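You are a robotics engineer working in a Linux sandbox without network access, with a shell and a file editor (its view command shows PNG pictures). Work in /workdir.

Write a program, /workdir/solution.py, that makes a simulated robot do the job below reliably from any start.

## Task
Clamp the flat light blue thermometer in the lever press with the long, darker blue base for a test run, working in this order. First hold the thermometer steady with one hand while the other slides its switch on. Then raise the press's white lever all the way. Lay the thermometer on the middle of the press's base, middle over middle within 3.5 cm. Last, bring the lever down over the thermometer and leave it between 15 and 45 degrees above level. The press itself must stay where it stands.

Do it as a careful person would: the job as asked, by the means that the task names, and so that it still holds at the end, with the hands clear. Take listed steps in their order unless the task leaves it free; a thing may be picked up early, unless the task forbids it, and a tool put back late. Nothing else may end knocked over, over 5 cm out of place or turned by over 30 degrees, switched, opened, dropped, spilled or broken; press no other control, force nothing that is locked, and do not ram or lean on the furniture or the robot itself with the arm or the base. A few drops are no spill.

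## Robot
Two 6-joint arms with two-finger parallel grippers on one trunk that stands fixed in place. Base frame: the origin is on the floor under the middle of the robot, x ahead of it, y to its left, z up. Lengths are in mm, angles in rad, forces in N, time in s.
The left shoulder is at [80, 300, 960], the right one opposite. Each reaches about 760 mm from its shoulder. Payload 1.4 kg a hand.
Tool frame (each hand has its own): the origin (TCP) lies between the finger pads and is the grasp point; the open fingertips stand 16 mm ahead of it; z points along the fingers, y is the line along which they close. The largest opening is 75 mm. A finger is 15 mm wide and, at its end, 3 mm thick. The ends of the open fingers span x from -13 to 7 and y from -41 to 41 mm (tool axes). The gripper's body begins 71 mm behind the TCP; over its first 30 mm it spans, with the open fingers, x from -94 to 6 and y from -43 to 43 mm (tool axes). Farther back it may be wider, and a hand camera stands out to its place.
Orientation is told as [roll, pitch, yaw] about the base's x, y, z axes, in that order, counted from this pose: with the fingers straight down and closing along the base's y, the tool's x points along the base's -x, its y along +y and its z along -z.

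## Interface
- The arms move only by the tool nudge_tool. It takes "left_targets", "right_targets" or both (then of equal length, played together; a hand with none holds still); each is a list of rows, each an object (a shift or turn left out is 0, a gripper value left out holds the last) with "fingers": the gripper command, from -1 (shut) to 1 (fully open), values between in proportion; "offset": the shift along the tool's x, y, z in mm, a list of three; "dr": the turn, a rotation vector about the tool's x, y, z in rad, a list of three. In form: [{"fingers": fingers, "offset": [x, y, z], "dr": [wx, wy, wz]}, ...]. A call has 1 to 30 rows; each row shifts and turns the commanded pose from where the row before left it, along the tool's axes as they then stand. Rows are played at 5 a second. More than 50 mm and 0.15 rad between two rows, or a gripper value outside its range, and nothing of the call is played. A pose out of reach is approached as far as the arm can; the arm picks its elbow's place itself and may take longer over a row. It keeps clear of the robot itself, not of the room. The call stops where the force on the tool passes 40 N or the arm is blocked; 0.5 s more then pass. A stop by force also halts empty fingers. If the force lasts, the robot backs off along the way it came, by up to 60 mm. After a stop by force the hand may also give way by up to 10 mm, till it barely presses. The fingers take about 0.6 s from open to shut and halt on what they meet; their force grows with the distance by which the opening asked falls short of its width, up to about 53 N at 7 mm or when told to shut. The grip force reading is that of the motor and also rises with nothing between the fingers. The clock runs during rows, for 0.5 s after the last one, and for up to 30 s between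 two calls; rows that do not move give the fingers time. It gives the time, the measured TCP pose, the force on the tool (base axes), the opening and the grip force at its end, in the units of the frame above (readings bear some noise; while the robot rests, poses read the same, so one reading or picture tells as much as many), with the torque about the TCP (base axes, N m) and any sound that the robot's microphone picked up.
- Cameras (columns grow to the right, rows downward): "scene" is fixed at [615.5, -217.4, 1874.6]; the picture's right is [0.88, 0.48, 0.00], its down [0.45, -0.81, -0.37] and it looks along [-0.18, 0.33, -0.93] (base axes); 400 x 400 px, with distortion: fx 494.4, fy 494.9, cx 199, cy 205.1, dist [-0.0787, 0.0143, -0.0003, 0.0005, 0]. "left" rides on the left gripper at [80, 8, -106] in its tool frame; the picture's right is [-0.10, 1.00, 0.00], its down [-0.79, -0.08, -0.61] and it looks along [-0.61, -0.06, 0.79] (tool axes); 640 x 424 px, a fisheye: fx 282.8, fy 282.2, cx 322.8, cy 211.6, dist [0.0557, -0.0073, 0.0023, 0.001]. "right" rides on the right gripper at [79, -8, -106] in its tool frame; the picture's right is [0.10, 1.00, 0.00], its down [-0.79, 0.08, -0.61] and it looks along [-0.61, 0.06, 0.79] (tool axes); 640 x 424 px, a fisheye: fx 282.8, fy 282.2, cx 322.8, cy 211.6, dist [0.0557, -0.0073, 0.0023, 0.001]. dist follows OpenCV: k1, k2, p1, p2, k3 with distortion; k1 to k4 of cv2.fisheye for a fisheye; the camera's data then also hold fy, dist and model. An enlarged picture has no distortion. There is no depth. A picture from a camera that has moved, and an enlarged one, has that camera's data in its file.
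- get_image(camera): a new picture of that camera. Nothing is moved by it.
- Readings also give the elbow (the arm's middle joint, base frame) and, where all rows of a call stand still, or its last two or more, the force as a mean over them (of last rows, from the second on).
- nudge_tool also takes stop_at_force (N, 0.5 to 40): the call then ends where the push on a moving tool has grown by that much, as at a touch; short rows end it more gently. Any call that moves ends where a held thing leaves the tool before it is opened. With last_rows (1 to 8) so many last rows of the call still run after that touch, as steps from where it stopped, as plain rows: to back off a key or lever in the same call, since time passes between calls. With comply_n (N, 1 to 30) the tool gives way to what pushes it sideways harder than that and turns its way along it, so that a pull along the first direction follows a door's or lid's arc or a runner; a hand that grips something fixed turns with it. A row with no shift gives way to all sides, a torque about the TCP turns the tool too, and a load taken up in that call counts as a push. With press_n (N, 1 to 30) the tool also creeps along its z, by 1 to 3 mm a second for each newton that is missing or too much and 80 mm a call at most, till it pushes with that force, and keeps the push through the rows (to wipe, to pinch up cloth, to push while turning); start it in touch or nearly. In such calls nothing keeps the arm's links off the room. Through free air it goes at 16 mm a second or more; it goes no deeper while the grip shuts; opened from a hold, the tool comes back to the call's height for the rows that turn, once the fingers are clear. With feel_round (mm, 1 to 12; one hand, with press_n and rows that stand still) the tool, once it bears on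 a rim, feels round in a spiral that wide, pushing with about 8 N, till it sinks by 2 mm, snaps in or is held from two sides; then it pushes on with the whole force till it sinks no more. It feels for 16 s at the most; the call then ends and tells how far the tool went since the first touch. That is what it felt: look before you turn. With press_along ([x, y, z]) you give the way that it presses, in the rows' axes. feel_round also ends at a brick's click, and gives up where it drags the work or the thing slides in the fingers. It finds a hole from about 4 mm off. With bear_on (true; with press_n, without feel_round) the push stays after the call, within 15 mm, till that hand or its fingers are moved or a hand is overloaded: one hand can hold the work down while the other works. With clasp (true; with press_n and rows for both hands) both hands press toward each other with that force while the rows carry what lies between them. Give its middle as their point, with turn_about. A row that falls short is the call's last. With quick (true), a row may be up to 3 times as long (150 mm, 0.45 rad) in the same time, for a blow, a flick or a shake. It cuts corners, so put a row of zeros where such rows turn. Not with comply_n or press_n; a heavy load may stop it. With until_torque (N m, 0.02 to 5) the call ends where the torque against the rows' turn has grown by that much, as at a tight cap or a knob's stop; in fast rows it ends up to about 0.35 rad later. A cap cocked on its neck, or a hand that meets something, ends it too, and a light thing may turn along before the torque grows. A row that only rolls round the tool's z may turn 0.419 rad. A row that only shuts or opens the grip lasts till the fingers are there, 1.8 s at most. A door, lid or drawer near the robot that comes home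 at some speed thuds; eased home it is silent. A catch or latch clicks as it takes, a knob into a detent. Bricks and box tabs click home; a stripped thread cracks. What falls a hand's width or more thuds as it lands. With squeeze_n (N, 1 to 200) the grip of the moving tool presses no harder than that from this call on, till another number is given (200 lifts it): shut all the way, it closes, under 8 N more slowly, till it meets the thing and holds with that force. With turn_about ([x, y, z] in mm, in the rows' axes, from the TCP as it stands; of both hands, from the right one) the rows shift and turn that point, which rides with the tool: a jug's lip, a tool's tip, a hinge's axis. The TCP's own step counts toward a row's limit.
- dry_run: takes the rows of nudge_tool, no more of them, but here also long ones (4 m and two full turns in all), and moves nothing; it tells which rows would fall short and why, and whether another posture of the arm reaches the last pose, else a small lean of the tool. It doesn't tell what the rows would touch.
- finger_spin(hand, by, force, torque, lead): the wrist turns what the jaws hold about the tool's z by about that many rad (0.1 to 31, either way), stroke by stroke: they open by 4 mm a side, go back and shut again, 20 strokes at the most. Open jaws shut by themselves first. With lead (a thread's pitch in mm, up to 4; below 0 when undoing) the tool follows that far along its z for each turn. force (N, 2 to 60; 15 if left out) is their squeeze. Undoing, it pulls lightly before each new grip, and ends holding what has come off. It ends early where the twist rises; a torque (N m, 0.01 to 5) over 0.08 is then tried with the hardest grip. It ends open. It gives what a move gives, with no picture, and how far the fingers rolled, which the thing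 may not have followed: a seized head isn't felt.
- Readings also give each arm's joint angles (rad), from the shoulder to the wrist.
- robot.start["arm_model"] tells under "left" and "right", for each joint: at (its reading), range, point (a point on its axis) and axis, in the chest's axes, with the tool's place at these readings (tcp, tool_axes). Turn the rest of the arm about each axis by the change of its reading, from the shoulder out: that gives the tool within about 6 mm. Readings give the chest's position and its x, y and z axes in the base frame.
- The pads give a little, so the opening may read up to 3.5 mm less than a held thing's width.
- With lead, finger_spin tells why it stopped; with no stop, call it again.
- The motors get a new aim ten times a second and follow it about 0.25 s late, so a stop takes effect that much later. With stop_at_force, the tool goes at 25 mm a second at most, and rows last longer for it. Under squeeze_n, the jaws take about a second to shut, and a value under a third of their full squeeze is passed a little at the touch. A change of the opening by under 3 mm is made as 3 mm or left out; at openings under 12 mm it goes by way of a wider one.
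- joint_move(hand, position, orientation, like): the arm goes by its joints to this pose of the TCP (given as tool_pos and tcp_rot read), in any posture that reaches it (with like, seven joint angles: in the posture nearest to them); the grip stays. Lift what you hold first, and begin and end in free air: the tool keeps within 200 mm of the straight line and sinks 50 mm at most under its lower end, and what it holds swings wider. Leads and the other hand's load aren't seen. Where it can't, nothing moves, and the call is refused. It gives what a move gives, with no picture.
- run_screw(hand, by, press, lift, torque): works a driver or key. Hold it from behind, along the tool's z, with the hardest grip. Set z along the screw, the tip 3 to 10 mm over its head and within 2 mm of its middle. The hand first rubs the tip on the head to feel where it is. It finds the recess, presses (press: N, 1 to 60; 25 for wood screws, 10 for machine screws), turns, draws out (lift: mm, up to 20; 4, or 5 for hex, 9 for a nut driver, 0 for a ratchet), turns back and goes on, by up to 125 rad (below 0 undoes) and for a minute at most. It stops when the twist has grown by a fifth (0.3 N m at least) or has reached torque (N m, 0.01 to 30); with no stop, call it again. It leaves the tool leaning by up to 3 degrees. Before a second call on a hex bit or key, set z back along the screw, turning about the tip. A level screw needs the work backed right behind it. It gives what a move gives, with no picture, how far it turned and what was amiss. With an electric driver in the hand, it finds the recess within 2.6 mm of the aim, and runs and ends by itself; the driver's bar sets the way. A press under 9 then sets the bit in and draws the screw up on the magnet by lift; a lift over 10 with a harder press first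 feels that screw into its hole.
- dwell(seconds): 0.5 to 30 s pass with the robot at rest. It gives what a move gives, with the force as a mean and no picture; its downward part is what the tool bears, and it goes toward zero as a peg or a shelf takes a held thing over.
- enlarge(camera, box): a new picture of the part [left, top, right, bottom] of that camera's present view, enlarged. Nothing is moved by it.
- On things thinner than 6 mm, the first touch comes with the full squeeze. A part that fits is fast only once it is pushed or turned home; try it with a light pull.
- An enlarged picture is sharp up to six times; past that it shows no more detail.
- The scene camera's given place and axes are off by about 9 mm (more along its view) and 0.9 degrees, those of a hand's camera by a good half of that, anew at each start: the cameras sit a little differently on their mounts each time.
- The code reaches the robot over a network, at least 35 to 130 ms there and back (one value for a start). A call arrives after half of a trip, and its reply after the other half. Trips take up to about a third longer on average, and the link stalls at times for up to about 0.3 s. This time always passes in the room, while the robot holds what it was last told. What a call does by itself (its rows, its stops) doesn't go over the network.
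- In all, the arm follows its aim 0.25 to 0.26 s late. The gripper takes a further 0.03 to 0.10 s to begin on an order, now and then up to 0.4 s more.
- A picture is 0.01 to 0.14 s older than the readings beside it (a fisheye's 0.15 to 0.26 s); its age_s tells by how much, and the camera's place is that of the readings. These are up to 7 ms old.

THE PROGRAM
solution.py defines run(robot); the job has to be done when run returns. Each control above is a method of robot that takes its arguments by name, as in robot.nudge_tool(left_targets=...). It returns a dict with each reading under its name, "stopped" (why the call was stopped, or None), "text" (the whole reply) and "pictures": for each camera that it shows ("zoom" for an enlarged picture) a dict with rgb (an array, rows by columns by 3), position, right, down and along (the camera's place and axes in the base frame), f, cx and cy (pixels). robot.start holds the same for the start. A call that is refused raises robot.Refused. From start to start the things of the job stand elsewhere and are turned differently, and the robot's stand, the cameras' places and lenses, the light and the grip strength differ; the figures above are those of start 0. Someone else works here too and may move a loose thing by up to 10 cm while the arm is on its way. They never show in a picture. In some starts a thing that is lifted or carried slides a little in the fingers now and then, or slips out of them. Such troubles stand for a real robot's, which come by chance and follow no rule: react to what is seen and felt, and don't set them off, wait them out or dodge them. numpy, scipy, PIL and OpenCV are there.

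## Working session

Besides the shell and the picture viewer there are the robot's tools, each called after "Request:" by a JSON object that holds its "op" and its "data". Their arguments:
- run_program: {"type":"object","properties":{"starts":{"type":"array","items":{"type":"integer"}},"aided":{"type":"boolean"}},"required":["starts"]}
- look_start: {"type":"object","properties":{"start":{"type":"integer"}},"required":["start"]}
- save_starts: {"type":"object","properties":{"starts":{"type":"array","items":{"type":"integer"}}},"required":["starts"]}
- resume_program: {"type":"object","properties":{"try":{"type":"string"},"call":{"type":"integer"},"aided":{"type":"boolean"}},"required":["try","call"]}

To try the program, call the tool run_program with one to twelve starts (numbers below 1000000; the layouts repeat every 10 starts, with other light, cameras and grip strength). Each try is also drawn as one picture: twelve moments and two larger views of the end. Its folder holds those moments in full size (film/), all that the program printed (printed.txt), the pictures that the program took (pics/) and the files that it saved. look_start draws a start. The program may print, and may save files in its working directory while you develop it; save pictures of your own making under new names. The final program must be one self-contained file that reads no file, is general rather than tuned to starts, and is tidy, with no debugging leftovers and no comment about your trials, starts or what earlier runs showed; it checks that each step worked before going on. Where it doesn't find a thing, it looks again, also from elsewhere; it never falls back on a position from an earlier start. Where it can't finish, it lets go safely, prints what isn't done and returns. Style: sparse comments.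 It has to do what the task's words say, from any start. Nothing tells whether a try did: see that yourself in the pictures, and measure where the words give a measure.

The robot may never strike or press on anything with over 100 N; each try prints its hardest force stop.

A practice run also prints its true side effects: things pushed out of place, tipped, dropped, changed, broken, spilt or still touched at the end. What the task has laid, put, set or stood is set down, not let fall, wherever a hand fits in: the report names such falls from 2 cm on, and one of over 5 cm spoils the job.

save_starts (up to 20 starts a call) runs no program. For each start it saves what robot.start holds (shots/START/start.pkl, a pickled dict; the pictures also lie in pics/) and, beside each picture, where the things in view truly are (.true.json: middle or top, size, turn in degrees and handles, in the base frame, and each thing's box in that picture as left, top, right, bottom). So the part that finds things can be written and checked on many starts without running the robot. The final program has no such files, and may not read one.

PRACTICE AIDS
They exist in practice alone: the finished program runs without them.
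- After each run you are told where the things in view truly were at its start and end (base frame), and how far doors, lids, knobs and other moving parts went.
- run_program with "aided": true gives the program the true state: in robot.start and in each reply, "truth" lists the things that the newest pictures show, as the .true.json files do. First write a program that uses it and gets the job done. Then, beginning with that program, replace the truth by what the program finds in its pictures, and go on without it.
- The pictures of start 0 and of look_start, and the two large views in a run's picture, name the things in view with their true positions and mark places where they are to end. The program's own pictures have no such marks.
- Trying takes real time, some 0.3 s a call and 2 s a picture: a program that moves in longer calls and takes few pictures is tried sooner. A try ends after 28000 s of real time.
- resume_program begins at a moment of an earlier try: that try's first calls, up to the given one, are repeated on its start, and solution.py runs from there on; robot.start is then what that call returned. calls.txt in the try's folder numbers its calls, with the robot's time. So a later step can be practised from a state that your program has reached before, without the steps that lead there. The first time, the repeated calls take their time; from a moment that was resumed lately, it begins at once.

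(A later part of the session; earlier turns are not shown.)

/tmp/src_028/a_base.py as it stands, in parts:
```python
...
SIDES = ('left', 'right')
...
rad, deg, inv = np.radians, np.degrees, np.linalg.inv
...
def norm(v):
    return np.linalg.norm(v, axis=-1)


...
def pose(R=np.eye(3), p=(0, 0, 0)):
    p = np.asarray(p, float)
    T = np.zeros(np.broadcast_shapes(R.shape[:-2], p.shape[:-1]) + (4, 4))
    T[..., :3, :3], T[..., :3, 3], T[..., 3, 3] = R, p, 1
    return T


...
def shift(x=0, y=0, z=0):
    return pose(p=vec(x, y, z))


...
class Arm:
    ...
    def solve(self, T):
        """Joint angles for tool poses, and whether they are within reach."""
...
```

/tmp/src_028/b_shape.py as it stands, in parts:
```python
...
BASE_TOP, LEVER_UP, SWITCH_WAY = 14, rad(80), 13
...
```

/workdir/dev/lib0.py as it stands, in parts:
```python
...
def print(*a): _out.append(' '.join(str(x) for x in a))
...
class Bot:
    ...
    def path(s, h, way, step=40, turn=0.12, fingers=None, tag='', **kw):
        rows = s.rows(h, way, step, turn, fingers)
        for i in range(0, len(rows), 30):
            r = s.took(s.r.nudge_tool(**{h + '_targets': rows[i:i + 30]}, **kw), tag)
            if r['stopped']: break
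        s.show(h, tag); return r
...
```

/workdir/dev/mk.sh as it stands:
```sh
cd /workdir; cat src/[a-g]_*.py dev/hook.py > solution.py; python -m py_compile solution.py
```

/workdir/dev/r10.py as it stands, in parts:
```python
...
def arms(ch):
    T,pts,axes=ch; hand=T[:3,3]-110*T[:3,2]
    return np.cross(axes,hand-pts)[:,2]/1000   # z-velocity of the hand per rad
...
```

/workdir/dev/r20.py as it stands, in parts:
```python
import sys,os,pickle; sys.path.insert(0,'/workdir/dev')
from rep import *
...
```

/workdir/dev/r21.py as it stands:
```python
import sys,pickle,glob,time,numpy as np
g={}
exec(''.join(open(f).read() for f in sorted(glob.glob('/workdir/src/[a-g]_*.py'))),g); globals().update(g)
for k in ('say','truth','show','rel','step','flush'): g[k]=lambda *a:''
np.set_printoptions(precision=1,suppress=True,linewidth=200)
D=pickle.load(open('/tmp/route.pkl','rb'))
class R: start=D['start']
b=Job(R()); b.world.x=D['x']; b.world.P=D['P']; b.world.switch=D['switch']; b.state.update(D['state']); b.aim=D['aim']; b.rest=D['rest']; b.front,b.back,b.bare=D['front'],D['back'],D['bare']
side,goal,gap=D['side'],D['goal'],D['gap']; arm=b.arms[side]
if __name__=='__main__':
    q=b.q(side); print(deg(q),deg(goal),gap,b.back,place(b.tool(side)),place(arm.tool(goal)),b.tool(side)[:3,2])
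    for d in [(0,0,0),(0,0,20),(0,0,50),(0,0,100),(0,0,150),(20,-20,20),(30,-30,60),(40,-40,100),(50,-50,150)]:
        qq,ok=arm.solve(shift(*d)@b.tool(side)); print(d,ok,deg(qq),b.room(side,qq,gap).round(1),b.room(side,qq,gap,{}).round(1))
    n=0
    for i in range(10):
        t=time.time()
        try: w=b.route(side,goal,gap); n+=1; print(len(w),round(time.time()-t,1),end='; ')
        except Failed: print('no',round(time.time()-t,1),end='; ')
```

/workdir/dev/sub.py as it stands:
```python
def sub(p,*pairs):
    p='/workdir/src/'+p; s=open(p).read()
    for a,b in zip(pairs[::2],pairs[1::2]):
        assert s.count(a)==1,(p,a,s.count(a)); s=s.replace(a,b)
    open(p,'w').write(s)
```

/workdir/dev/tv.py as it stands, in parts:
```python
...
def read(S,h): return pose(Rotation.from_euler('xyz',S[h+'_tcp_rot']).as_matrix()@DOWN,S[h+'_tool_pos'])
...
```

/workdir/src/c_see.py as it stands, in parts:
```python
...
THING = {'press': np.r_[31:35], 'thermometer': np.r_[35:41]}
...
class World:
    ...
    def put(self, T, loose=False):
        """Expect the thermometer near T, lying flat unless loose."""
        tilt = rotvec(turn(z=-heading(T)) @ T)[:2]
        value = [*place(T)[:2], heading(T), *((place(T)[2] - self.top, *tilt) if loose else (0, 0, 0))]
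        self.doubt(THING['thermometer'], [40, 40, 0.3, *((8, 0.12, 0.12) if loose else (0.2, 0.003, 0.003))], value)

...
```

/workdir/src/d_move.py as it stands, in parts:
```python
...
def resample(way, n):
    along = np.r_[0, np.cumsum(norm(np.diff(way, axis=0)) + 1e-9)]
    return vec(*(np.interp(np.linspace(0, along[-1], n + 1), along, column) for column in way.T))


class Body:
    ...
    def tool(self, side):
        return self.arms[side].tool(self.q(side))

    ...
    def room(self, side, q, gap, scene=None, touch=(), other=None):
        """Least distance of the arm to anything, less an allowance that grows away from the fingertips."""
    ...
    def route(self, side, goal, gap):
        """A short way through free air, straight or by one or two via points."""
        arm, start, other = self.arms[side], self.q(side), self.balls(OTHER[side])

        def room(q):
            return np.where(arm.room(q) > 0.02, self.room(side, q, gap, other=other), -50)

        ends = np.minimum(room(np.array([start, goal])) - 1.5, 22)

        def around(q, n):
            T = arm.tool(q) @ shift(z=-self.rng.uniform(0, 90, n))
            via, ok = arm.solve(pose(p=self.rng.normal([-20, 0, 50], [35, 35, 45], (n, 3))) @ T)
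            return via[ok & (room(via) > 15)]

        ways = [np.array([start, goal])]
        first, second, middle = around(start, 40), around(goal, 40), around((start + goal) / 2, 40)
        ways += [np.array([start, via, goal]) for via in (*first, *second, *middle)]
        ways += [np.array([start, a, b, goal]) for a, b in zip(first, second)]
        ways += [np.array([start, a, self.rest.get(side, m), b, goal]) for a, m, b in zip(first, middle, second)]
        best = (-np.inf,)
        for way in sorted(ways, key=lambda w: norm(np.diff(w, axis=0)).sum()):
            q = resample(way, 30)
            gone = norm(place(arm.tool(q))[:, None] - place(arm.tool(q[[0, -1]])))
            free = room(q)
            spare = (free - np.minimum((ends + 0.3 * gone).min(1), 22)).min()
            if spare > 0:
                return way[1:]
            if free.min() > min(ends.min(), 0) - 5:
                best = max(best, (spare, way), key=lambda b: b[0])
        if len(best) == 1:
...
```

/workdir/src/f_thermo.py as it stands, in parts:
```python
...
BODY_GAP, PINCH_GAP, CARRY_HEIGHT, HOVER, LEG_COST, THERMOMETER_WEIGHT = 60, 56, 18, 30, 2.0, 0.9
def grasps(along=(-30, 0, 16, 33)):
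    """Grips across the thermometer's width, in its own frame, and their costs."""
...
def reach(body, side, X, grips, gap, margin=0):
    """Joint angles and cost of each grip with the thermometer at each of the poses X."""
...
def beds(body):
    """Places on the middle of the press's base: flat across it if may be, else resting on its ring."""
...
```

```bash
cd /workdir && cat > dev/r22.py <<'E'
import sys; sys.path.insert(0,'/workdir/dev')
from r21 import *
L={0:(572,123,-22),1:(572,193,-64),2:(489,163,134),3:(555,36,13),4:(488,40,-72),5:(542,139,104),6:(541,2,29),7:(514,56,22),8:(609,78,35),9:(480,98,57)}
w=b.world; rng=np.random.default_rng(1); cur={s:b.rest[s] for s in SIDES}
b.q=lambda s:cur[s]; b.gap=lambda s:60
for k,(x,y,a) in L.items():
    w.x[THING['press']]=[x,y,rad(a),LEVER_UP]; b.back=x+abs(100*np.cos(rad(a)))+abs(40*np.sin(rad(a)))+15
    X,c=beds(b); G=grasps(); n=bad=0; t=time.time(); worst=[]
    for s in SIDES:
        q,cost=reach(b,s,X,G,BODY_GAP); I=np.argwhere(cost+c[:,None]<np.inf); I=I[np.argsort((cost+c[:,None])[tuple(I.T)])][:60:2]
        for i,j in I:
            w.put(X[i],True); cur[s]=b.arms[s].solve(shift(z=HOVER)@X[i]@G[0][j])[0]; n+=1
            try:
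                way=b.route(s,b.rest[s],60); qq=resample(np.vstack([cur[s],way]),60); worst.append(b.room(s,qq,60).min()-min(b.room(s,cur[s],60),10))
            except Failed: bad+=1
            cur[s]=b.rest[s]
    print(k,n,'bad',bad,'below start',np.sort(worst)[:4],'%.2fs each'%((time.time()-t)/max(n,1)))
E
OMP_NUM_THREADS=1 python dev/r22.py
python - <<'E'
import sys; sys.path.insert(0,'/workdir/dev')
from sub import sub
s=open('/workdir/src/d_move.py').read()
a=s.index("        def around(q, n):"); z=s.index("        best = (-np.inf,)\n        for way in sorted")
sub('d_move.py', s[a:z],
'''        def around(q, n=40):
            T = arm.tool(q) @ shift(z=-self.rng.uniform(0, 90, n))
            via, ok = arm.solve(pose(p=self.rng.normal([-20, 0, 50], [35, 35, 45], (n, 3))) @ T)
            swung = self.rng.normal(q - [0, 0.2, 0, 0, 0, 0], 0.14, (n, 6))
            via = np.where(ok[:, None], via, swung)
            return via[(room(via) > 15) & (via[:, 2] > 0.3)]

        def ways():
            yield np.array([start, goal])
            for _ in range(5):
                first, second, middle = around(start), around(goal), around((start + goal) / 2)
                vias = [[via] for via in (*first, *second, *middle)] + [[a, b] for a, b in zip(first, second)]
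                vias += [[a, m, b] for a, c, b in zip(first, middle, second) for m in (c, self.rest[side])]
                yield from sorted((np.array([start, *v, goal]) for v in vias), key=lambda w: norm(np.diff(w, axis=0)).sum())

''',
"        for way in sorted(ways, key=lambda w: norm(np.diff(w, axis=0)).sum()):\n", "        for way in ways():\n",
"straight or by one or two via points", "straight or by up to three via points")
E
OMP_NUM_THREADS=1 python dev/r21.py | tail -1; echo; OMP_NUM_THREADS=1 python dev/r22.py
```

```text
0 45 bad 0 below start [0.  1.7 2.3 2.8] 0.04s each
1 30 bad 0 below start [0. 0. 0. 0.] 0.03s each
2 46 bad 13 below start [-8.4 -8.3 -7.6 -5.4] 0.10s each
3 60 bad 0 below start [0. 0. 0. 0.] 0.03s each
4 60 bad 0 below start [0. 0. 0. 0.] 0.06s each
5 51 bad 0 below start [0. 0. 0. 0.] 0.07s each
6 60 bad 0 below start [0. 0. 0. 0.] 0.03s each
7 60 bad 0 below start [0. 0. 0. 0.] 0.03s each
8 51 bad 0 below start [0. 0. 0. 0.] 0.02s each
9 60 bad 0 below start [-9.1  0.   0.   0. ] 0.05s each
3 0.3; 4 1.0; 3 0.3; 3 0.4; 3 0.7; 4 0.3; 4 0.3; 4 0.4; 3 0.2; 3 1.0; 
0 45 bad 0 below start [0.  1.7 2.3 2.8] 0.03s each
1 30 bad 0 below start [0. 0. 0. 0.] 0.02s each
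2 46 bad 0 below start [0. 0. 0. 0.] 0.36s each
3 60 bad 0 below start [0. 0. 0. 0.] 0.02s each
4 60 bad 0 below start [0. 0. 0. 0.] 0.08s each
5 51 bad 0 below start [0. 0. 0. 0.] 0.09s each
6 60 bad 0 below start [0. 0. 0. 0.] 0.03s each
7 60 bad 0 below start [0. 0. 0. 0.] 0.03s each
8 51 bad 0 below start [0. 0. 0. 0.] 0.02s each
9 60 bad 0 below start [0. 0. 0. 0.] 0.05s each
```

```bash
cd /workdir && sh dev/mk.sh && grep -E "^LEG|hover|down|^FINAL|END|FAILED|STROKE|!!" runs/029_start249/out.txt | tail -9 | cut -c1-200; python dev/st.py 029 | cut -c1-150 | head -50
```

```text
STROKE 38.75 [80r l22 h18 a2.4 s19 W24+ sl0] gz [ 0.5 -0.9 -0. ] hz [ 0.4  0.4 -0.8]
  END 80.0 |T th 432 -194 891 y-171 t0 sw13.0 pr 482 100 910 y55 t0 L80.0
LEG right (41,0,18 p30 r0+) [456.9  77.8 904. ] 174.15
  hover 43.8 (36,1,19 p30 r-0+) |T th 468 82 911 y85 t2 sw13.0 pr 482 100 910 y55 t0 L80.0
  down [-4.7 -3.   4.5] |T th 473 83 909 y87 t11 sw12.9 pr 482 100 910 y55 t0 L79.9
STROKE 80.0 [32r l14 h16 a1.5 s22 W30- sl33] gz [-0.3 -1.  -0. ] hz [ 0.5  0.5 -0.7]
  !! 254 ['left hand out of reach, approached as far as the arm can: row 5 (row 5: joint 4 at its end (1 is at the shoulder); short by 13.0 mm and 0.017 rad)']
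  END 37.14 |T th 472 84 909 y87 t11 sw12.9 pr 481 100 910 y55 t0 L36.7
FINAL |T th 472 84 909 y87 t11 sw12.9 pr 481 100 910 y55 t0 L36.7
029/231 0>30r l24 h12 a3.9 s21 W12- sl25 at -40,-14 eff 10/13/25 to 29 tilt 0 d 0,1,0  
029/231 29>50r l14 h10 a3.5 s32 W12- sl40 at -70,-5 eff 11/12/15 to 50 tilt 0 d 0,-4,-2  
029/231 49>80l l11 h20 a3.3 s21 W28+ sl0 at -70,-14 eff 8/9/9 to 81 tilt 0 d 1,-0,0 !! 
029/231 80>51l l11 h12 a2.2 s27 W32- sl22 at -57,0 eff 9/9/12 to 53 tilt 0 d -0,2,2  
029/231 52>32r l22 h30 a2.6 s36 W12- sl33 at -75,-21 eff 10/10/23 to 33 tilt 0 d 0,0,-1  
029/232 0>30r l19 h18 a3.1 s11 W18- sl25 at -52,6 eff 11/13/20 to 30 tilt 0 d 0,-0,-1  
029/232 28>38l l17 h20 a2.1 s36 W30- sl25 at -26,-20 eff 12/12/16 to 38 tilt 0 d 0,-0,0  
029/232 38>80r l27 h14 a2.2 s25 W18+ sl0 FAILED the right hand did not get to the press 
029/232 38>80r l27 h14 a2.7 s22 W18+ sl0 at -56,19 eff 10/14/10 to 82 tilt 0 d 5,1,2  
029/233 0>40r l21 h20 a4.4 s11 W26- sl25 at -55,-7 eff 8/10/21 to 40 tilt 0 d 1,-1,0  
029/233 40>80r l21 h16 a4.3 s11 W22+ sl0 at -70,-1 eff 7/8/8 to 81 tilt 0 d 1,-1,-1  
029/233 80>61l l13 h14 a1.9 s10 W28- sl33 at -73,15 eff 4/4/14 to 61 tilt 0 d 0,0,0  
029/233 61>32r l13 h18 a2.1 s31 W16- sl33 at -73,-9 eff 7/7/14 to 33 tilt 0 d 0,0,0  
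029/234 0>20r l26 h16 a3.3 s7 W20- sl25 at -40,-12 eff 22/24/29 to 19 tilt 1 d 0,1,-1  
029/234 20>30r l25 h22 a3.6 s9 W24- sl25 at -54,-8 eff 21/23/27 to 33 tilt 1 d 1,-0,0  
029/234 34>52l l22 h24 a3.2 s5 W28+ sl0 at -82,-6 eff 16/16/26 to 52 tilt 0 d 1,-1,-1  
029/234 52>80l l24 h20 a2.2 s19 W28+ sl0 at -83,-5 eff 15/16/16 to 80 tilt 0 d 0,0,0  
029/234 80>61l l19 h22 a1.6 s29 W28+ sl33 at -58,9 eff 16/18/20 to 62 tilt 0 d 0,0,0  
029/234 60>41l l23 h28 a2.1 s15 W28+ sl22 at -58,-12 eff 14/15/23 to 43 tilt 0 d 0,0,0  
029/234 41>32r l27 h30 a1.7 s22 W16+ sl10 at 37,-4 eff 17/18/27 to 31 tilt 0 d 0,1,0  
029/238 0>40r l17 h16 a4.0 s4 W20- sl25 at -39,-9 eff 7/8/21 to 39 tilt 0 d 0,-1,-1  
029/238 38>80r l17 h14 a2.2 s19 W18+ sl0 at -81,15 eff 6/6/6 to 81 tilt 0 d 1,-3,-1  
029/238 80>32r l15 h12 a1.8 s11 W22- sl33 at -72,14 eff 7/7/16 to 33 tilt 0 d 1,1,1  
029/240 0>20r l24 h18 a5.0 s8 W18- sl25 at -67,-6 eff 17/19/29 to 20 tilt 0 d -1,-0,0  
029/240 21>41r l21 h16 a4.8 s32 W20- sl25 at -68,-15 eff 18/20/24 to 40 tilt 0 d -4,1,1  
029/240 42>80l l17 h18 a2.9 s7 W24+ sl0 at -70,-12 eff 14/16/15 to 80 tilt 1 d 1,-1,0  
029/240 80>42l l13 h14 a2.3 s37 W30- sl22 at -50,22 eff 14/15/14 to 42 tilt 0 d -1,-2,-1  
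029/240 43>32r l22 h30 a2.3 s28 W18- sl33 at -70,-23 eff 16/16/22 to 32 tilt 0 d 0,0,0  
029/245 0>20l l15 h12 a5.2 s3 W14- sl25 at -58,13 eff 12/13/15 to 20 tilt 0 d 1,-3,-1  
029/245 22>41r l17 h16 a2.7 s8 W20- sl25 at -36,-1 eff 10/10/19 to 41 tilt 0 d 0,1,-1  
029/245 42>80r l22 h12 a2.3 s20 W16+ sl0 at -81,13 eff 8/10/9 to 79 tilt 0 d 1,-0,0  
029/245 80>61r l25 h18 a1.4 s31 W20+ sl33 at -57,22 eff 8/9/27 to 61 tilt 0 d 0,-0,0  
029/245 60>32r l17 h22 a1.1 s32 W18- sl33 at -73,22 eff 9/9/18 to 33 tilt 0 d 0,-0,0  
029/246 0>40r l25 h22 a4.2 s0 W28- sl25 at -55,-8 eff 8/9/25 to 40 tilt 0 d 0,-1,-1  
029/246 40>80r l17 h16 a2.1 s24 W22+ sl0 at -40,-17 eff 5/6/5 to 82 tilt 0 d 0,0,0  
029/246 80>32r l18 h10 a1.9 s38 W22- sl10 at 32,-2 eff 7/7/18 to 32 tilt 0 d 0,0,0  
029/247 0>40r l25 h22 a3.9 s17 W28- sl25 at -38,-8 eff 10/10/26 to 40 tilt 0 d 0,0,0  
029/247 40>80r l19 h16 a2.8 s16 W22+ sl0 at -55,-22 eff 7/9/8 to 81 tilt 0 d 1,-0,-1  
029/247 80>61r l21 h18 a2.6 s33 W20+ sl10 at 33,2 eff 8/8/23 to 61 tilt 0 d 0,0,0  
029/247 61>32r l15 h22 a1.6 s20 W20- sl33 at -76,-0 eff 9/10/16 to 32 tilt 0 d 0,1,0  
029/249 0>10r l25 h24 a1.3 s0 W22- sl0 at -82,2 eff 10/10/28 to 10 tilt 0 d 0,0,-1  
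029/249 10>40r l25 h18 a2.1 s5 W22- sl25 at -70,3 eff 8/9/27 to 40 tilt 0 d 0,0,0  
029/249 39>80r l22 h18 a2.4 s19 W24+ sl0 at -82,-14 eff 6/8/7 to 81 tilt 0 d 1,-2,-1  
029/249 80>32r l14 h16 a1.5 s22 W30- sl33 at -56,-8 eff 6/7/14 to 32 tilt 0 d -1,1,0 !! 
```

Request:
{"op": "run_program", "data": {"starts": [232,252,250,251,253,254,255,256,257,258,259,262], "aided": true}}

```text
start 232: the program ran to its end; ended at 556 s after 338 calls; force stops 0; side effects: none; picture: runs/030_start232/film.png
truly, at the start (base frame, mm): bath thermometer middle [473.0, -78.0, 891.0], turned -90.0 degrees; bath thermometer switch middle [438.0, -72.0, 907.0], slid to 0.0 (shut 0.0, open 13.0); pill crusher lever middle [485.0, 167.0, 926.0], turned to -0.0 degrees (shut 0.0, open 80.0); pill crusher middle [489.0, 163.0, 910.0], turned 134.0 degrees; brush cup middle [498.0, -480.0, 928.0], turned 0.0 degrees; press-on nail holder middle [628.0, 330.0, 894.0], turned -90.0 degrees; powder brush middle [470.0, -600.0, 888.0], turned 0.0 degrees; comb middle [633.0, -400.0, 883.0], turned -90.0 degrees; heated hair brush switch middle [648.0, -221.0, 916.0], slid to -0.0 (shut 0.0, open 13.0); powder brush middle [470.0, -635.0, 888.0], turned 0.0 degrees; press-on nail holder middle [683.0, 330.0, 894.0], turned -90.0 degrees; heat mat middle [648.0, -130.0, 881.0], turned -90.0 degrees; nail lamp start button middle [643.0, 465.0, 968.0], slid to -0.0 (shut 0.0, open 3.0); heated hair brush middle [648.0, -130.0, 901.0], turned -90.0 degrees; left vanity bench cupboard door middle [387.0, 430.0, 495.0], turned to 0.0 degrees (shut 0.0, open 94.0); nail lamp middle [673.0, 510.0, 922.0], turned -90.0 degrees
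truly, at the end (base frame, mm): bath thermometer middle [497.0, 157.0, 905.0], turned 125.0 degrees; bath thermometer switch middle [522.0, 183.0, 921.0], slid to 13.0 (shut 0.0, open 13.0); pill crusher lever middle [475.0, 178.0, 971.0], turned to 34.1 degrees (shut 0.0, open 80.0); pill crusher middle [487.0, 166.0, 910.0], turned 135.0 degrees; brush cup middle [498.0, -480.0, 928.0], turned 0.0 degrees; press-on nail holder middle [628.0, 330.0, 894.0], turned -90.0 degrees; powder brush middle [470.0, -600.0, 888.0], turned 0.0 degrees; heated hair brush switch middle [648.0, -221.0, 916.0], slid to -0.0 (shut 0.0, open 13.0); nail lamp start button middle [643.0, 465.0, 968.0], slid to -0.0 (shut 0.0, open 3.0); comb middle [633.0, -400.0, 883.0], turned -90.0 degrees; press-on nail holder middle [683.0, 330.0, 894.0], turned -90.0 degrees; powder brush middle [470.0, -635.0, 888.0], turned 0.0 degrees; heat mat middle [648.0, -130.0, 881.0], turned -90.0 degrees; heated hair brush middle [648.0, -130.0, 901.0], turned -90.0 degrees; nail lamp middle [673.0, 510.0, 922.0], turned -90.0 degrees
truly, parts that move: bath thermometer switch slides from 0 (shut) to 13 (open) mm: 0 at the start, 0 to 13 on the way, 13 at the end; pill crusher lever turns from 0 (shut) to 80 (open) degrees: -0 at the start, -0 to 79.9 on the way, 34.1 at the end; heated hair brush switch slides from 0 (shut) to 13 (open) mm: -0 at the start, -0 to -0 on the way, -0 at the end; nail lamp start button slides from 0 (shut) to 3 (open) mm: -0 at the start, -0 to -0 on the way, -0 at the end; left vanity bench cupboard door turns from 0 (shut) to 94 (open) degrees: 0 at the start, 0 to 0 on the way, 0 at the end; powder compact lid turns from 0 (shut) to 125 (open) degrees: -0 at the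 start, -0 to -0 on the way, -0 at the end; brush washer start button slides from 0 (shut) to 3 (open) mm: -0 at the start, -0 to -0 on the way, -0 at the end; felt bit turns from 0 (shut) to 360 (open) degrees: -0 at the start, -0 to -0 on the way, -0 at the end

start 252: the program ran to its end; ended at 554 s after 343 calls; force stops 0; side effects: none; picture: runs/030_start252/film.png
truly, at the start (base frame, mm): bath thermometer middle [473.0, -78.0, 891.0], turned -90.0 degrees; bath thermometer switch middle [438.0, -72.0, 907.0], slid to 0.0 (shut 0.0, open 13.0); pill crusher lever middle [485.0, 167.0, 926.0], turned to -0.0 degrees (shut 0.0, open 80.0); pill crusher middle [489.0, 163.0, 910.0], turned 134.0 degrees; brush cup middle [498.0, -480.0, 928.0], turned 0.0 degrees; press-on nail holder middle [628.0, 330.0, 894.0], turned -90.0 degrees; powder brush middle [470.0, -600.0, 888.0], turned 0.0 degrees; comb middle [633.0, -400.0, 883.0], turned -90.0 degrees; heated hair brush switch middle [648.0, -221.0, 916.0], slid to -0.0 (shut 0.0, open 13.0); powder brush middle [470.0, -635.0, 888.0], turned 0.0 degrees; press-on nail holder middle [683.0, 330.0, 894.0], turned -90.0 degrees; nail lamp start button middle [643.0, 465.0, 968.0], slid to -0.0 (shut 0.0, open 3.0); heat mat middle [648.0, -130.0, 881.0], turned -90.0 degrees; heated hair brush middle [648.0, -130.0, 901.0], turned -90.0 degrees; left vanity bench cupboard door middle [387.0, 430.0, 495.0], turned to 0.0 degrees (shut 0.0, open 94.0); nail lamp middle [673.0, 510.0, 922.0], turned -90.0 degrees
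truly, at the end (base frame, mm): bath thermometer middle [494.0, 157.0, 905.0], turned 124.0 degrees; bath thermometer switch middle [519.0, 183.0, 921.0], slid to 13.0 (shut 0.0, open 13.0); pill crusher lever middle [475.0, 178.0, 968.0], turned to 31.8 degrees (shut 0.0, open 80.0); pill crusher middle [486.0, 167.0, 910.0], turned 134.0 degrees; brush cup middle [498.0, -480.0, 928.0], turned 0.0 degrees; press-on nail holder middle [628.0, 330.0, 894.0], turned -90.0 degrees; powder brush middle [470.0, -600.0, 888.0], turned 0.0 degrees; heated hair brush switch middle [648.0, -221.0, 916.0], slid to -0.0 (shut 0.0, open 13.0); comb middle [633.0, -400.0, 883.0], turned -90.0 degrees; nail lamp start button middle [643.0, 465.0, 968.0], slid to -0.0 (shut 0.0, open 3.0); powder brush middle [470.0, -635.0, 888.0], turned 0.0 degrees; press-on nail holder middle [683.0, 330.0, 894.0], turned -90.0 degrees; heat mat middle [648.0, -130.0, 881.0], turned -90.0 degrees; heated hair brush middle [648.0, -130.0, 901.0], turned -90.0 degrees; nail lamp middle [673.0, 510.0, 922.0], turned -90.0 degrees
truly, parts that move: bath thermometer switch slides from 0 (shut) to 13 (open) mm: 0 at the start, 0 to 13 on the way, 13 at the end; pill crusher lever turns from 0 (shut) to 80 (open) degrees: -0 at the start, -0 to 79.2 on the way, 31.8 at the end; heated hair brush switch slides from 0 (shut) to 13 (open) mm: -0 at the start, -0 to -0 on the way, -0 at the end; nail lamp start button slides from 0 (shut) to 3 (open) mm: -0 at the start, -0 to -0 on the way, -0 at the end; left vanity bench cupboard door turns from 0 (shut) to 94 (open) degrees: 0 at the start, 0 to 0 on the way, 0 at the end; powder compact lid turns from 0 (shut) to 125 (open) degrees: -0 at the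 start, -0 to -0 on the way, -0 at the end; brush washer start button slides from 0 (shut) to 3 (open) mm: -0 at the start, -0 to -0 on the way, -0 at the end; felt bit turns from 0 (shut) to 360 (open) degrees: -0 at the start, -0 to -0 on the way, -0 at the end

start 250: the program ran to its end; ended at 665 s after 388 calls; force stops 0; side effects: none; picture: runs/030_start250/film.png
truly, at the start (base frame, mm): bath thermometer middle [591.0, -47.0, 891.0], turned -90.0 degrees; bath thermometer switch middle [556.0, -41.0, 907.0], slid to 0.0 (shut 0.0, open 13.0); pill crusher lever middle [577.0, 121.0, 926.0], turned to -0.0 degrees (shut 0.0, open 80.0); pill crusher middle [572.0, 123.0, 910.0], turned -22.0 degrees; brush cup middle [548.0, -530.0, 928.0], turned 0.0 degrees; press-on nail holder middle [678.0, 280.0, 894.0], turned -90.0 degrees; heated hair brush switch middle [698.0, -271.0, 916.0], slid to -0.0 (shut 0.0, open 13.0); powder brush middle [520.0, -650.0, 888.0], turned 0.0 degrees; comb middle [683.0, -450.0, 883.0], turned -90.0 degrees; heat mat middle [698.0, -180.0, 881.0], turned -90.0 degrees; nail lamp start button middle [693.0, 415.0, 968.0], slid to -0.0 (shut 0.0, open 3.0); heated hair brush middle [698.0, -180.0, 901.0], turned -90.0 degrees; left vanity bench cupboard door middle [437.0, 380.0, 495.0], turned to 0.0 degrees (shut 0.0, open 94.0); press-on nail holder middle [733.0, 280.0, 894.0], turned -90.0 degrees; powder brush middle [520.0, -685.0, 888.0], turned 0.0 degrees
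truly, at the end (base frame, mm): bath thermometer middle [557.0, 130.0, 905.0], turned -53.0 degrees; bath thermometer switch middle [533.0, 103.0, 921.0], slid to 13.0 (shut 0.0, open 13.0); pill crusher lever middle [587.0, 114.0, 968.0], turned to 31.9 degrees (shut 0.0, open 80.0); pill crusher middle [573.0, 120.0, 910.0], turned -23.0 degrees; brush cup middle [548.0, -530.0, 928.0], turned 0.0 degrees; press-on nail holder middle [678.0, 280.0, 894.0], turned -90.0 degrees; heated hair brush switch middle [698.0, -271.0, 916.0], slid to -0.0 (shut 0.0, open 13.0); nail lamp start button middle [693.0, 415.0, 968.0], slid to -0.0 (shut 0.0, open 3.0); powder brush middle [520.0, -650.0, 888.0], turned 0.0 degrees; comb middle [683.0, -450.0, 883.0], turned -90.0 degrees; heated hair brush middle [698.0, -180.0, 901.0], turned -90.0 degrees; heat mat middle [698.0, -180.0, 881.0], turned -90.0 degrees
truly, parts that move: bath thermometer switch slides from 0 (shut) to 13 (open) mm: 0 at the start, 0 to 13 on the way, 13 at the end; pill crusher lever turns from 0 (shut) to 80 (open) degrees: -0 at the start, -0 to 80 on the way, 31.9 at the end; heated hair brush switch slides from 0 (shut) to 13 (open) mm: -0 at the start, -0 to -0 on the way, -0 at the end; nail lamp start button slides from 0 (shut) to 3 (open) mm: -0 at the start, -0 to -0 on the way, -0 at the end; left vanity bench cupboard door turns from 0 (shut) to 94 (open) degrees: 0 at the start, 0 to 0 on the way, 0 at the end; powder compact lid turns from 0 (shut) to 125 (open) degrees: -0 at the start, -0 to -0 on the way, -0 at the end; make-up mirror switch slides from 0 (shut) to 13 (open) mm: 0 at the start, 0 to 0 on the way, 0 at the end; make-up mirror head turns from 0 (shut) to 30 (open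) degrees: 0 at the start, 0 to 0 on the way, 0 at the end

start 251: the program ran to its end; ended at 563 s after 338 calls; force stops 0; side effects: none; picture: runs/030_start251/film.png
truly, at the start (base frame, mm): bath thermometer middle [540.0, -86.0, 891.0], turned -90.0 degrees; bath thermometer switch middle [505.0, -80.0, 907.0], slid to 0.0 (shut 0.0, open 13.0); pill crusher lever middle [574.0, 188.0, 926.0], turned to -0.0 degrees (shut 0.0, open 80.0); pill crusher middle [572.0, 193.0, 910.0], turned -64.0 degrees; brush cup middle [548.0, -480.0, 928.0], turned 0.0 degrees; powder brush middle [520.0, -600.0, 888.0], turned 0.0 degrees; press-on nail holder middle [678.0, 330.0, 894.0], turned -90.0 degrees; powder brush middle [520.0, -635.0, 888.0], turned 0.0 degrees; comb middle [683.0, -400.0, 883.0], turned -90.0 degrees; heated hair brush switch middle [698.0, -221.0, 916.0], slid to -0.0 (shut 0.0, open 13.0); heat mat middle [698.0, -130.0, 881.0], turned -90.0 degrees; press-on nail holder middle [733.0, 330.0, 894.0], turned -90.0 degrees; nail lamp start button middle [693.0, 465.0, 968.0], slid to -0.0 (shut 0.0, open 3.0); left vanity bench cupboard door middle [437.0, 430.0, 495.0], turned to 0.0 degrees (shut 0.0, open 94.0); heated hair brush middle [698.0, -130.0, 901.0], turned -90.0 degrees
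truly, at the end (base frame, mm): bath thermometer middle [565.0, 208.0, 905.0], turned -61.0 degrees; bath thermometer switch middle [537.0, 185.0, 921.0], slid to 13.0 (shut 0.0, open 13.0); pill crusher lever middle [585.0, 181.0, 971.0], turned to 34.6 degrees (shut 0.0, open 80.0); pill crusher middle [577.0, 196.0, 910.0], turned -62.0 degrees; brush cup middle [548.0, -480.0, 928.0], turned 0.0 degrees; powder brush middle [520.0, -600.0, 888.0], turned 0.0 degrees; press-on nail holder middle [678.0, 330.0, 894.0], turned -90.0 degrees; powder brush middle [520.0, -635.0, 888.0], turned 0.0 degrees; heated hair brush switch middle [698.0, -221.0, 916.0], slid to -0.0 (shut 0.0, open 13.0); nail lamp start button middle [693.0, 465.0, 968.0], slid to -0.0 (shut 0.0, open 3.0); comb middle [683.0, -400.0, 883.0], turned -90.0 degrees; press-on nail holder middle [733.0, 330.0, 894.0], turned -90.0 degrees
truly, parts that move: bath thermometer switch slides from 0 (shut) to 13 (open) mm: 0 at the start, 0 to 13 on the way, 13 at the end; pill crusher lever turns from 0 (shut) to 80 (open) degrees: -0 at the start, -0 to 80 on the way, 34.6 at the end; heated hair brush switch slides from 0 (shut) to 13 (open) mm: -0 at the start, -0 to -0 on the way, -0 at the end; nail lamp start button slides from 0 (shut) to 3 (open) mm: -0 at the start, -0 to -0 on the way, -0 at the end; left vanity bench cupboard door turns from 0 (shut) to 94 (open) degrees: 0 at the start, 0 to 0 on the way, 0 at the end; powder compact lid turns from 0 (shut) to 125 (open) degrees: -0 at the start, -0 to -0 on the way, -0 at the end; make-up mirror switch slides from 0 (shut) to 13 (open) mm: 0 at the start, 0 to 0 on the way, 0 at the end; brush washer start button slides from 0 (shut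) to 3 (open) mm: -0 at the start, -0 to -0 on the way, -0 at the end

start 253: the program ran to its end; ended at 653 s after 390 calls; force stops 0; side effects: none; picture: runs/030_start253/film.png
truly, at the start (base frame, mm): bath thermometer middle [559.0, -109.0, 891.0], turned -90.0 degrees; bath thermometer switch middle [524.0, -103.0, 907.0], slid to 0.0 (shut 0.0, open 13.0); pill crusher lever middle [560.0, 37.0, 926.0], turned to -0.0 degrees (shut 0.0, open 80.0); pill crusher middle [555.0, 36.0, 910.0], turned 13.0 degrees; press-on nail holder middle [728.0, 230.0, 894.0], turned -90.0 degrees; brush cup middle [598.0, -580.0, 928.0], turned 0.0 degrees; heated hair brush switch middle [748.0, -321.0, 916.0], slid to -0.0 (shut 0.0, open 13.0); heat mat middle [748.0, -230.0, 881.0], turned -90.0 degrees; nail lamp start button middle [743.0, 365.0, 968.0], slid to -0.0 (shut 0.0, open 3.0); heated hair brush middle [748.0, -230.0, 901.0], turned -90.0 degrees; press-on nail holder middle [783.0, 230.0, 894.0], turned -90.0 degrees; comb middle [733.0, -500.0, 883.0], turned -90.0 degrees; left vanity bench cupboard door middle [487.0, 330.0, 495.0], turned to 0.0 degrees (shut 0.0, open 94.0); nail lamp middle [773.0, 410.0, 922.0], turned -90.0 degrees; powder brush middle [570.0, -700.0, 888.0], turned 0.0 degrees; right vanity bench cupboard door middle [487.0, -130.0, 495.0], turned to 0.0 degrees (shut 0.0, open 94.0)
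truly, at the end (base frame, mm): bath thermometer middle [530.0, 27.0, 905.0], turned 158.0 degrees; bath thermometer switch middle [536.0, 62.0, 921.0], slid to 13.0 (shut 0.0, open 13.0); pill crusher lever middle [567.0, 31.0, 967.0], turned to 31.3 degrees (shut 0.0, open 80.0); pill crusher middle [552.0, 29.0, 910.0], turned 8.0 degrees; nail lamp start button middle [743.0, 365.0, 968.0], slid to -0.0 (shut 0.0, open 3.0); press-on nail holder middle [728.0, 230.0, 894.0], turned -90.0 degrees; brush cup middle [598.0, -580.0, 928.0], turned 0.0 degrees; heated hair brush switch middle [748.0, -321.0, 916.0], slid to -0.0 (shut 0.0, open 13.0); heated hair brush middle [748.0, -230.0, 901.0], turned -90.0 degrees; heat mat middle [748.0, -230.0, 881.0], turned -90.0 degrees; press-on nail holder middle [783.0, 230.0, 894.0], turned -90.0 degrees; nail lamp middle [773.0, 410.0, 922.0], turned -90.0 degrees; comb middle [733.0, -500.0, 883.0], turned -90.0 degrees; nail polish cap middle [746.0, 565.0, 936.0], turned -63.0 degrees
truly, parts that move: bath thermometer switch slides from 0 (shut) to 13 (open) mm: 0 at the start, 0 to 13 on the way, 13 at the end; pill crusher lever turns from 0 (shut) to 80 (open) degrees: -0 at the start, -0 to 80 on the way, 31.3 at the end; heated hair brush switch slides from 0 (shut) to 13 (open) mm: -0 at the start, -0 to -0 on the way, -0 at the end; nail lamp start button slides from 0 (shut) to 3 (open) mm: -0 at the start, -0 to -0 on the way, -0 at the end; left vanity bench cupboard door turns from 0 (shut) to 94 (open) degrees: 0 at the start, 0 to 0 on the way, 0 at the end; right vanity bench cupboard door turns from 0 (shut) to 94 (open) degrees: 0 at the start, 0 to 0 on the way, 0 at the end; powder compact lid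 turns from 0 (shut) to 125 (open) degrees: -0 at the start, -0 to -0 on the way, -0 at the end; make-up mirror switch slides from 0 (shut) to 13 (open) mm: 0 at the start, 0 to 0 on the way, 0 at the end

start 254: the program ran to its end; ended at 460 s after 255 calls; force stops 0; side effects: none; picture: runs/030_start254/film.png
truly, at the start (base frame, mm): bath thermometer middle [505.0, -115.0, 891.0], turned -90.0 degrees; bath thermometer switch middle [470.0, -109.0, 907.0], slid to 0.0 (shut 0.0, open 13.0); pill crusher lever middle [490.0, 35.0, 926.0], turned to -0.0 degrees (shut 0.0, open 80.0); pill crusher middle [488.0, 40.0, 910.0], turned -72.0 degrees; brush cup middle [498.0, -480.0, 928.0], turned 0.0 degrees; press-on nail holder middle [628.0, 330.0, 894.0], turned -90.0 degrees; powder brush middle [470.0, -600.0, 888.0], turned 0.0 degrees; comb middle [633.0, -400.0, 883.0], turned -90.0 degrees; heated hair brush switch middle [648.0, -221.0, 916.0], slid to -0.0 (shut 0.0, open 13.0); powder brush middle [470.0, -635.0, 888.0], turned 0.0 degrees; press-on nail holder middle [683.0, 330.0, 894.0], turned -90.0 degrees; nail lamp start button middle [643.0, 465.0, 968.0], slid to -0.0 (shut 0.0, open 3.0); heat mat middle [648.0, -130.0, 881.0], turned -90.0 degrees; heated hair brush middle [648.0, -130.0, 901.0], turned -90.0 degrees; left vanity bench cupboard door middle [387.0, 430.0, 495.0], turned to 0.0 degrees (shut 0.0, open 94.0); nail lamp middle [673.0, 510.0, 922.0], turned -90.0 degrees
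truly, at the end (base frame, mm): bath thermometer middle [488.0, 55.0, 905.0], turned -83.0 degrees; bath thermometer switch middle [454.0, 44.0, 921.0], slid to 13.0 (shut 0.0, open 13.0); pill crusher lever middle [492.0, 25.0, 967.0], turned to 30.8 degrees (shut 0.0, open 80.0); pill crusher middle [488.0, 39.0, 910.0], turned -73.0 degrees; brush cup middle [498.0, -480.0, 928.0], turned 0.0 degrees; press-on nail holder middle [628.0, 330.0, 894.0], turned -90.0 degrees; powder brush middle [470.0, -600.0, 888.0], turned 0.0 degrees; nail lamp start button middle [643.0, 465.0, 968.0], slid to -0.0 (shut 0.0, open 3.0); heated hair brush switch middle [648.0, -221.0, 916.0], slid to -0.0 (shut 0.0, open 13.0); comb middle [633.0, -400.0, 883.0], turned -90.0 degrees; powder brush middle [470.0, -635.0, 888.0], turned 0.0 degrees; press-on nail holder middle [683.0, 330.0, 894.0], turned -90.0 degrees; heat mat middle [648.0, -130.0, 881.0], turned -90.0 degrees; heated hair brush middle [648.0, -130.0, 901.0], turned -90.0 degrees; nail lamp middle [673.0, 510.0, 922.0], turned -90.0 degrees
truly, parts that move: bath thermometer switch slides from 0 (shut) to 13 (open) mm: 0 at the start, 0 to 13 on the way, 13 at the end; pill crusher lever turns from 0 (shut) to 80 (open) degrees: -0 at the start, -0 to 80 on the way, 30.8 at the end; heated hair brush switch slides from 0 (shut) to 13 (open) mm: -0 at the start, -0 to -0 on the way, -0 at the end; nail lamp start button slides from 0 (shut) to 3 (open) mm: -0 at the start, -0 to -0 on the way, -0 at the end; left vanity bench cupboard door turns from 0 (shut) to 94 (open) degrees: 0 at the start, 0 to 0 on the way, 0 at the end; powder compact lid turns from 0 (shut) to 125 (open) degrees: -0 at the start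, -0 to -0 on the way, -0 at the end; brush washer start button slides from 0 (shut) to 3 (open) mm: -0 at the start, -0 to -0 on the way, -0 at the end; felt bit turns from 0 (shut) to 360 (open) degrees: -0 at the start, -0 to -0 on the way, -0 at the end

start 255: the program ran to its end; ended at 541 s after 344 calls; force stops 0; side effects: none; picture: runs/030_start255/film.png
truly, at the start (base frame, mm): bath thermometer middle [545.0, -128.0, 891.0], turned -90.0 degrees; bath thermometer switch middle [510.0, -122.0, 907.0], slid to 0.0 (shut 0.0, open 13.0); pill crusher lever middle [541.0, 144.0, 926.0], turned to -0.0 degrees (shut 0.0, open 80.0); pill crusher middle [542.0, 139.0, 910.0], turned 104.0 degrees; brush cup middle [498.0, -480.0, 928.0], turned 0.0 degrees; press-on nail holder middle [628.0, 330.0, 894.0], turned -90.0 degrees; powder brush middle [470.0, -600.0, 888.0], turned 0.0 degrees; comb middle [633.0, -400.0, 883.0], turned -90.0 degrees; heated hair brush switch middle [648.0, -221.0, 916.0], slid to -0.0 (shut 0.0, open 13.0); powder brush middle [470.0, -635.0, 888.0], turned 0.0 degrees; press-on nail holder middle [683.0, 330.0, 894.0], turned -90.0 degrees; heat mat middle [648.0, -130.0, 881.0], turned -90.0 degrees; nail lamp start button middle [643.0, 465.0, 968.0], slid to -0.0 (shut 0.0, open 3.0); heated hair brush middle [648.0, -130.0, 901.0], turned -90.0 degrees; left vanity bench cupboard door middle [387.0, 430.0, 495.0], turned to 0.0 degrees (shut 0.0, open 94.0); nail lamp middle [673.0, 510.0, 922.0], turned -90.0 degrees
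truly, at the end (base frame, mm): bath thermometer middle [551.0, 126.0, 905.0], turned -66.0 degrees; bath thermometer switch middle [522.0, 105.0, 921.0], slid to 13.0 (shut 0.0, open 13.0); pill crusher lever middle [541.0, 153.0, 967.0], turned to 30.5 degrees (shut 0.0, open 80.0); pill crusher middle [544.0, 139.0, 910.0], turned 104.0 degrees; brush cup middle [498.0, -480.0, 928.0], turned 0.0 degrees; heated hair brush switch middle [648.0, -221.0, 916.0], slid to -0.0 (shut 0.0, open 13.0); powder brush middle [470.0, -600.0, 888.0], turned 0.0 degrees; press-on nail holder middle [628.0, 330.0, 894.0], turned -90.0 degrees; comb middle [633.0, -400.0, 883.0], turned -90.0 degrees; nail lamp start button middle [643.0, 465.0, 968.0], slid to -0.0 (shut 0.0, open 3.0); powder brush middle [470.0, -635.0, 888.0], turned 0.0 degrees; heat mat middle [648.0, -130.0, 881.0], turned -90.0 degrees; heated hair brush middle [648.0, -130.0, 901.0], turned -90.0 degrees; press-on nail holder middle [683.0, 330.0, 894.0], turned -90.0 degrees
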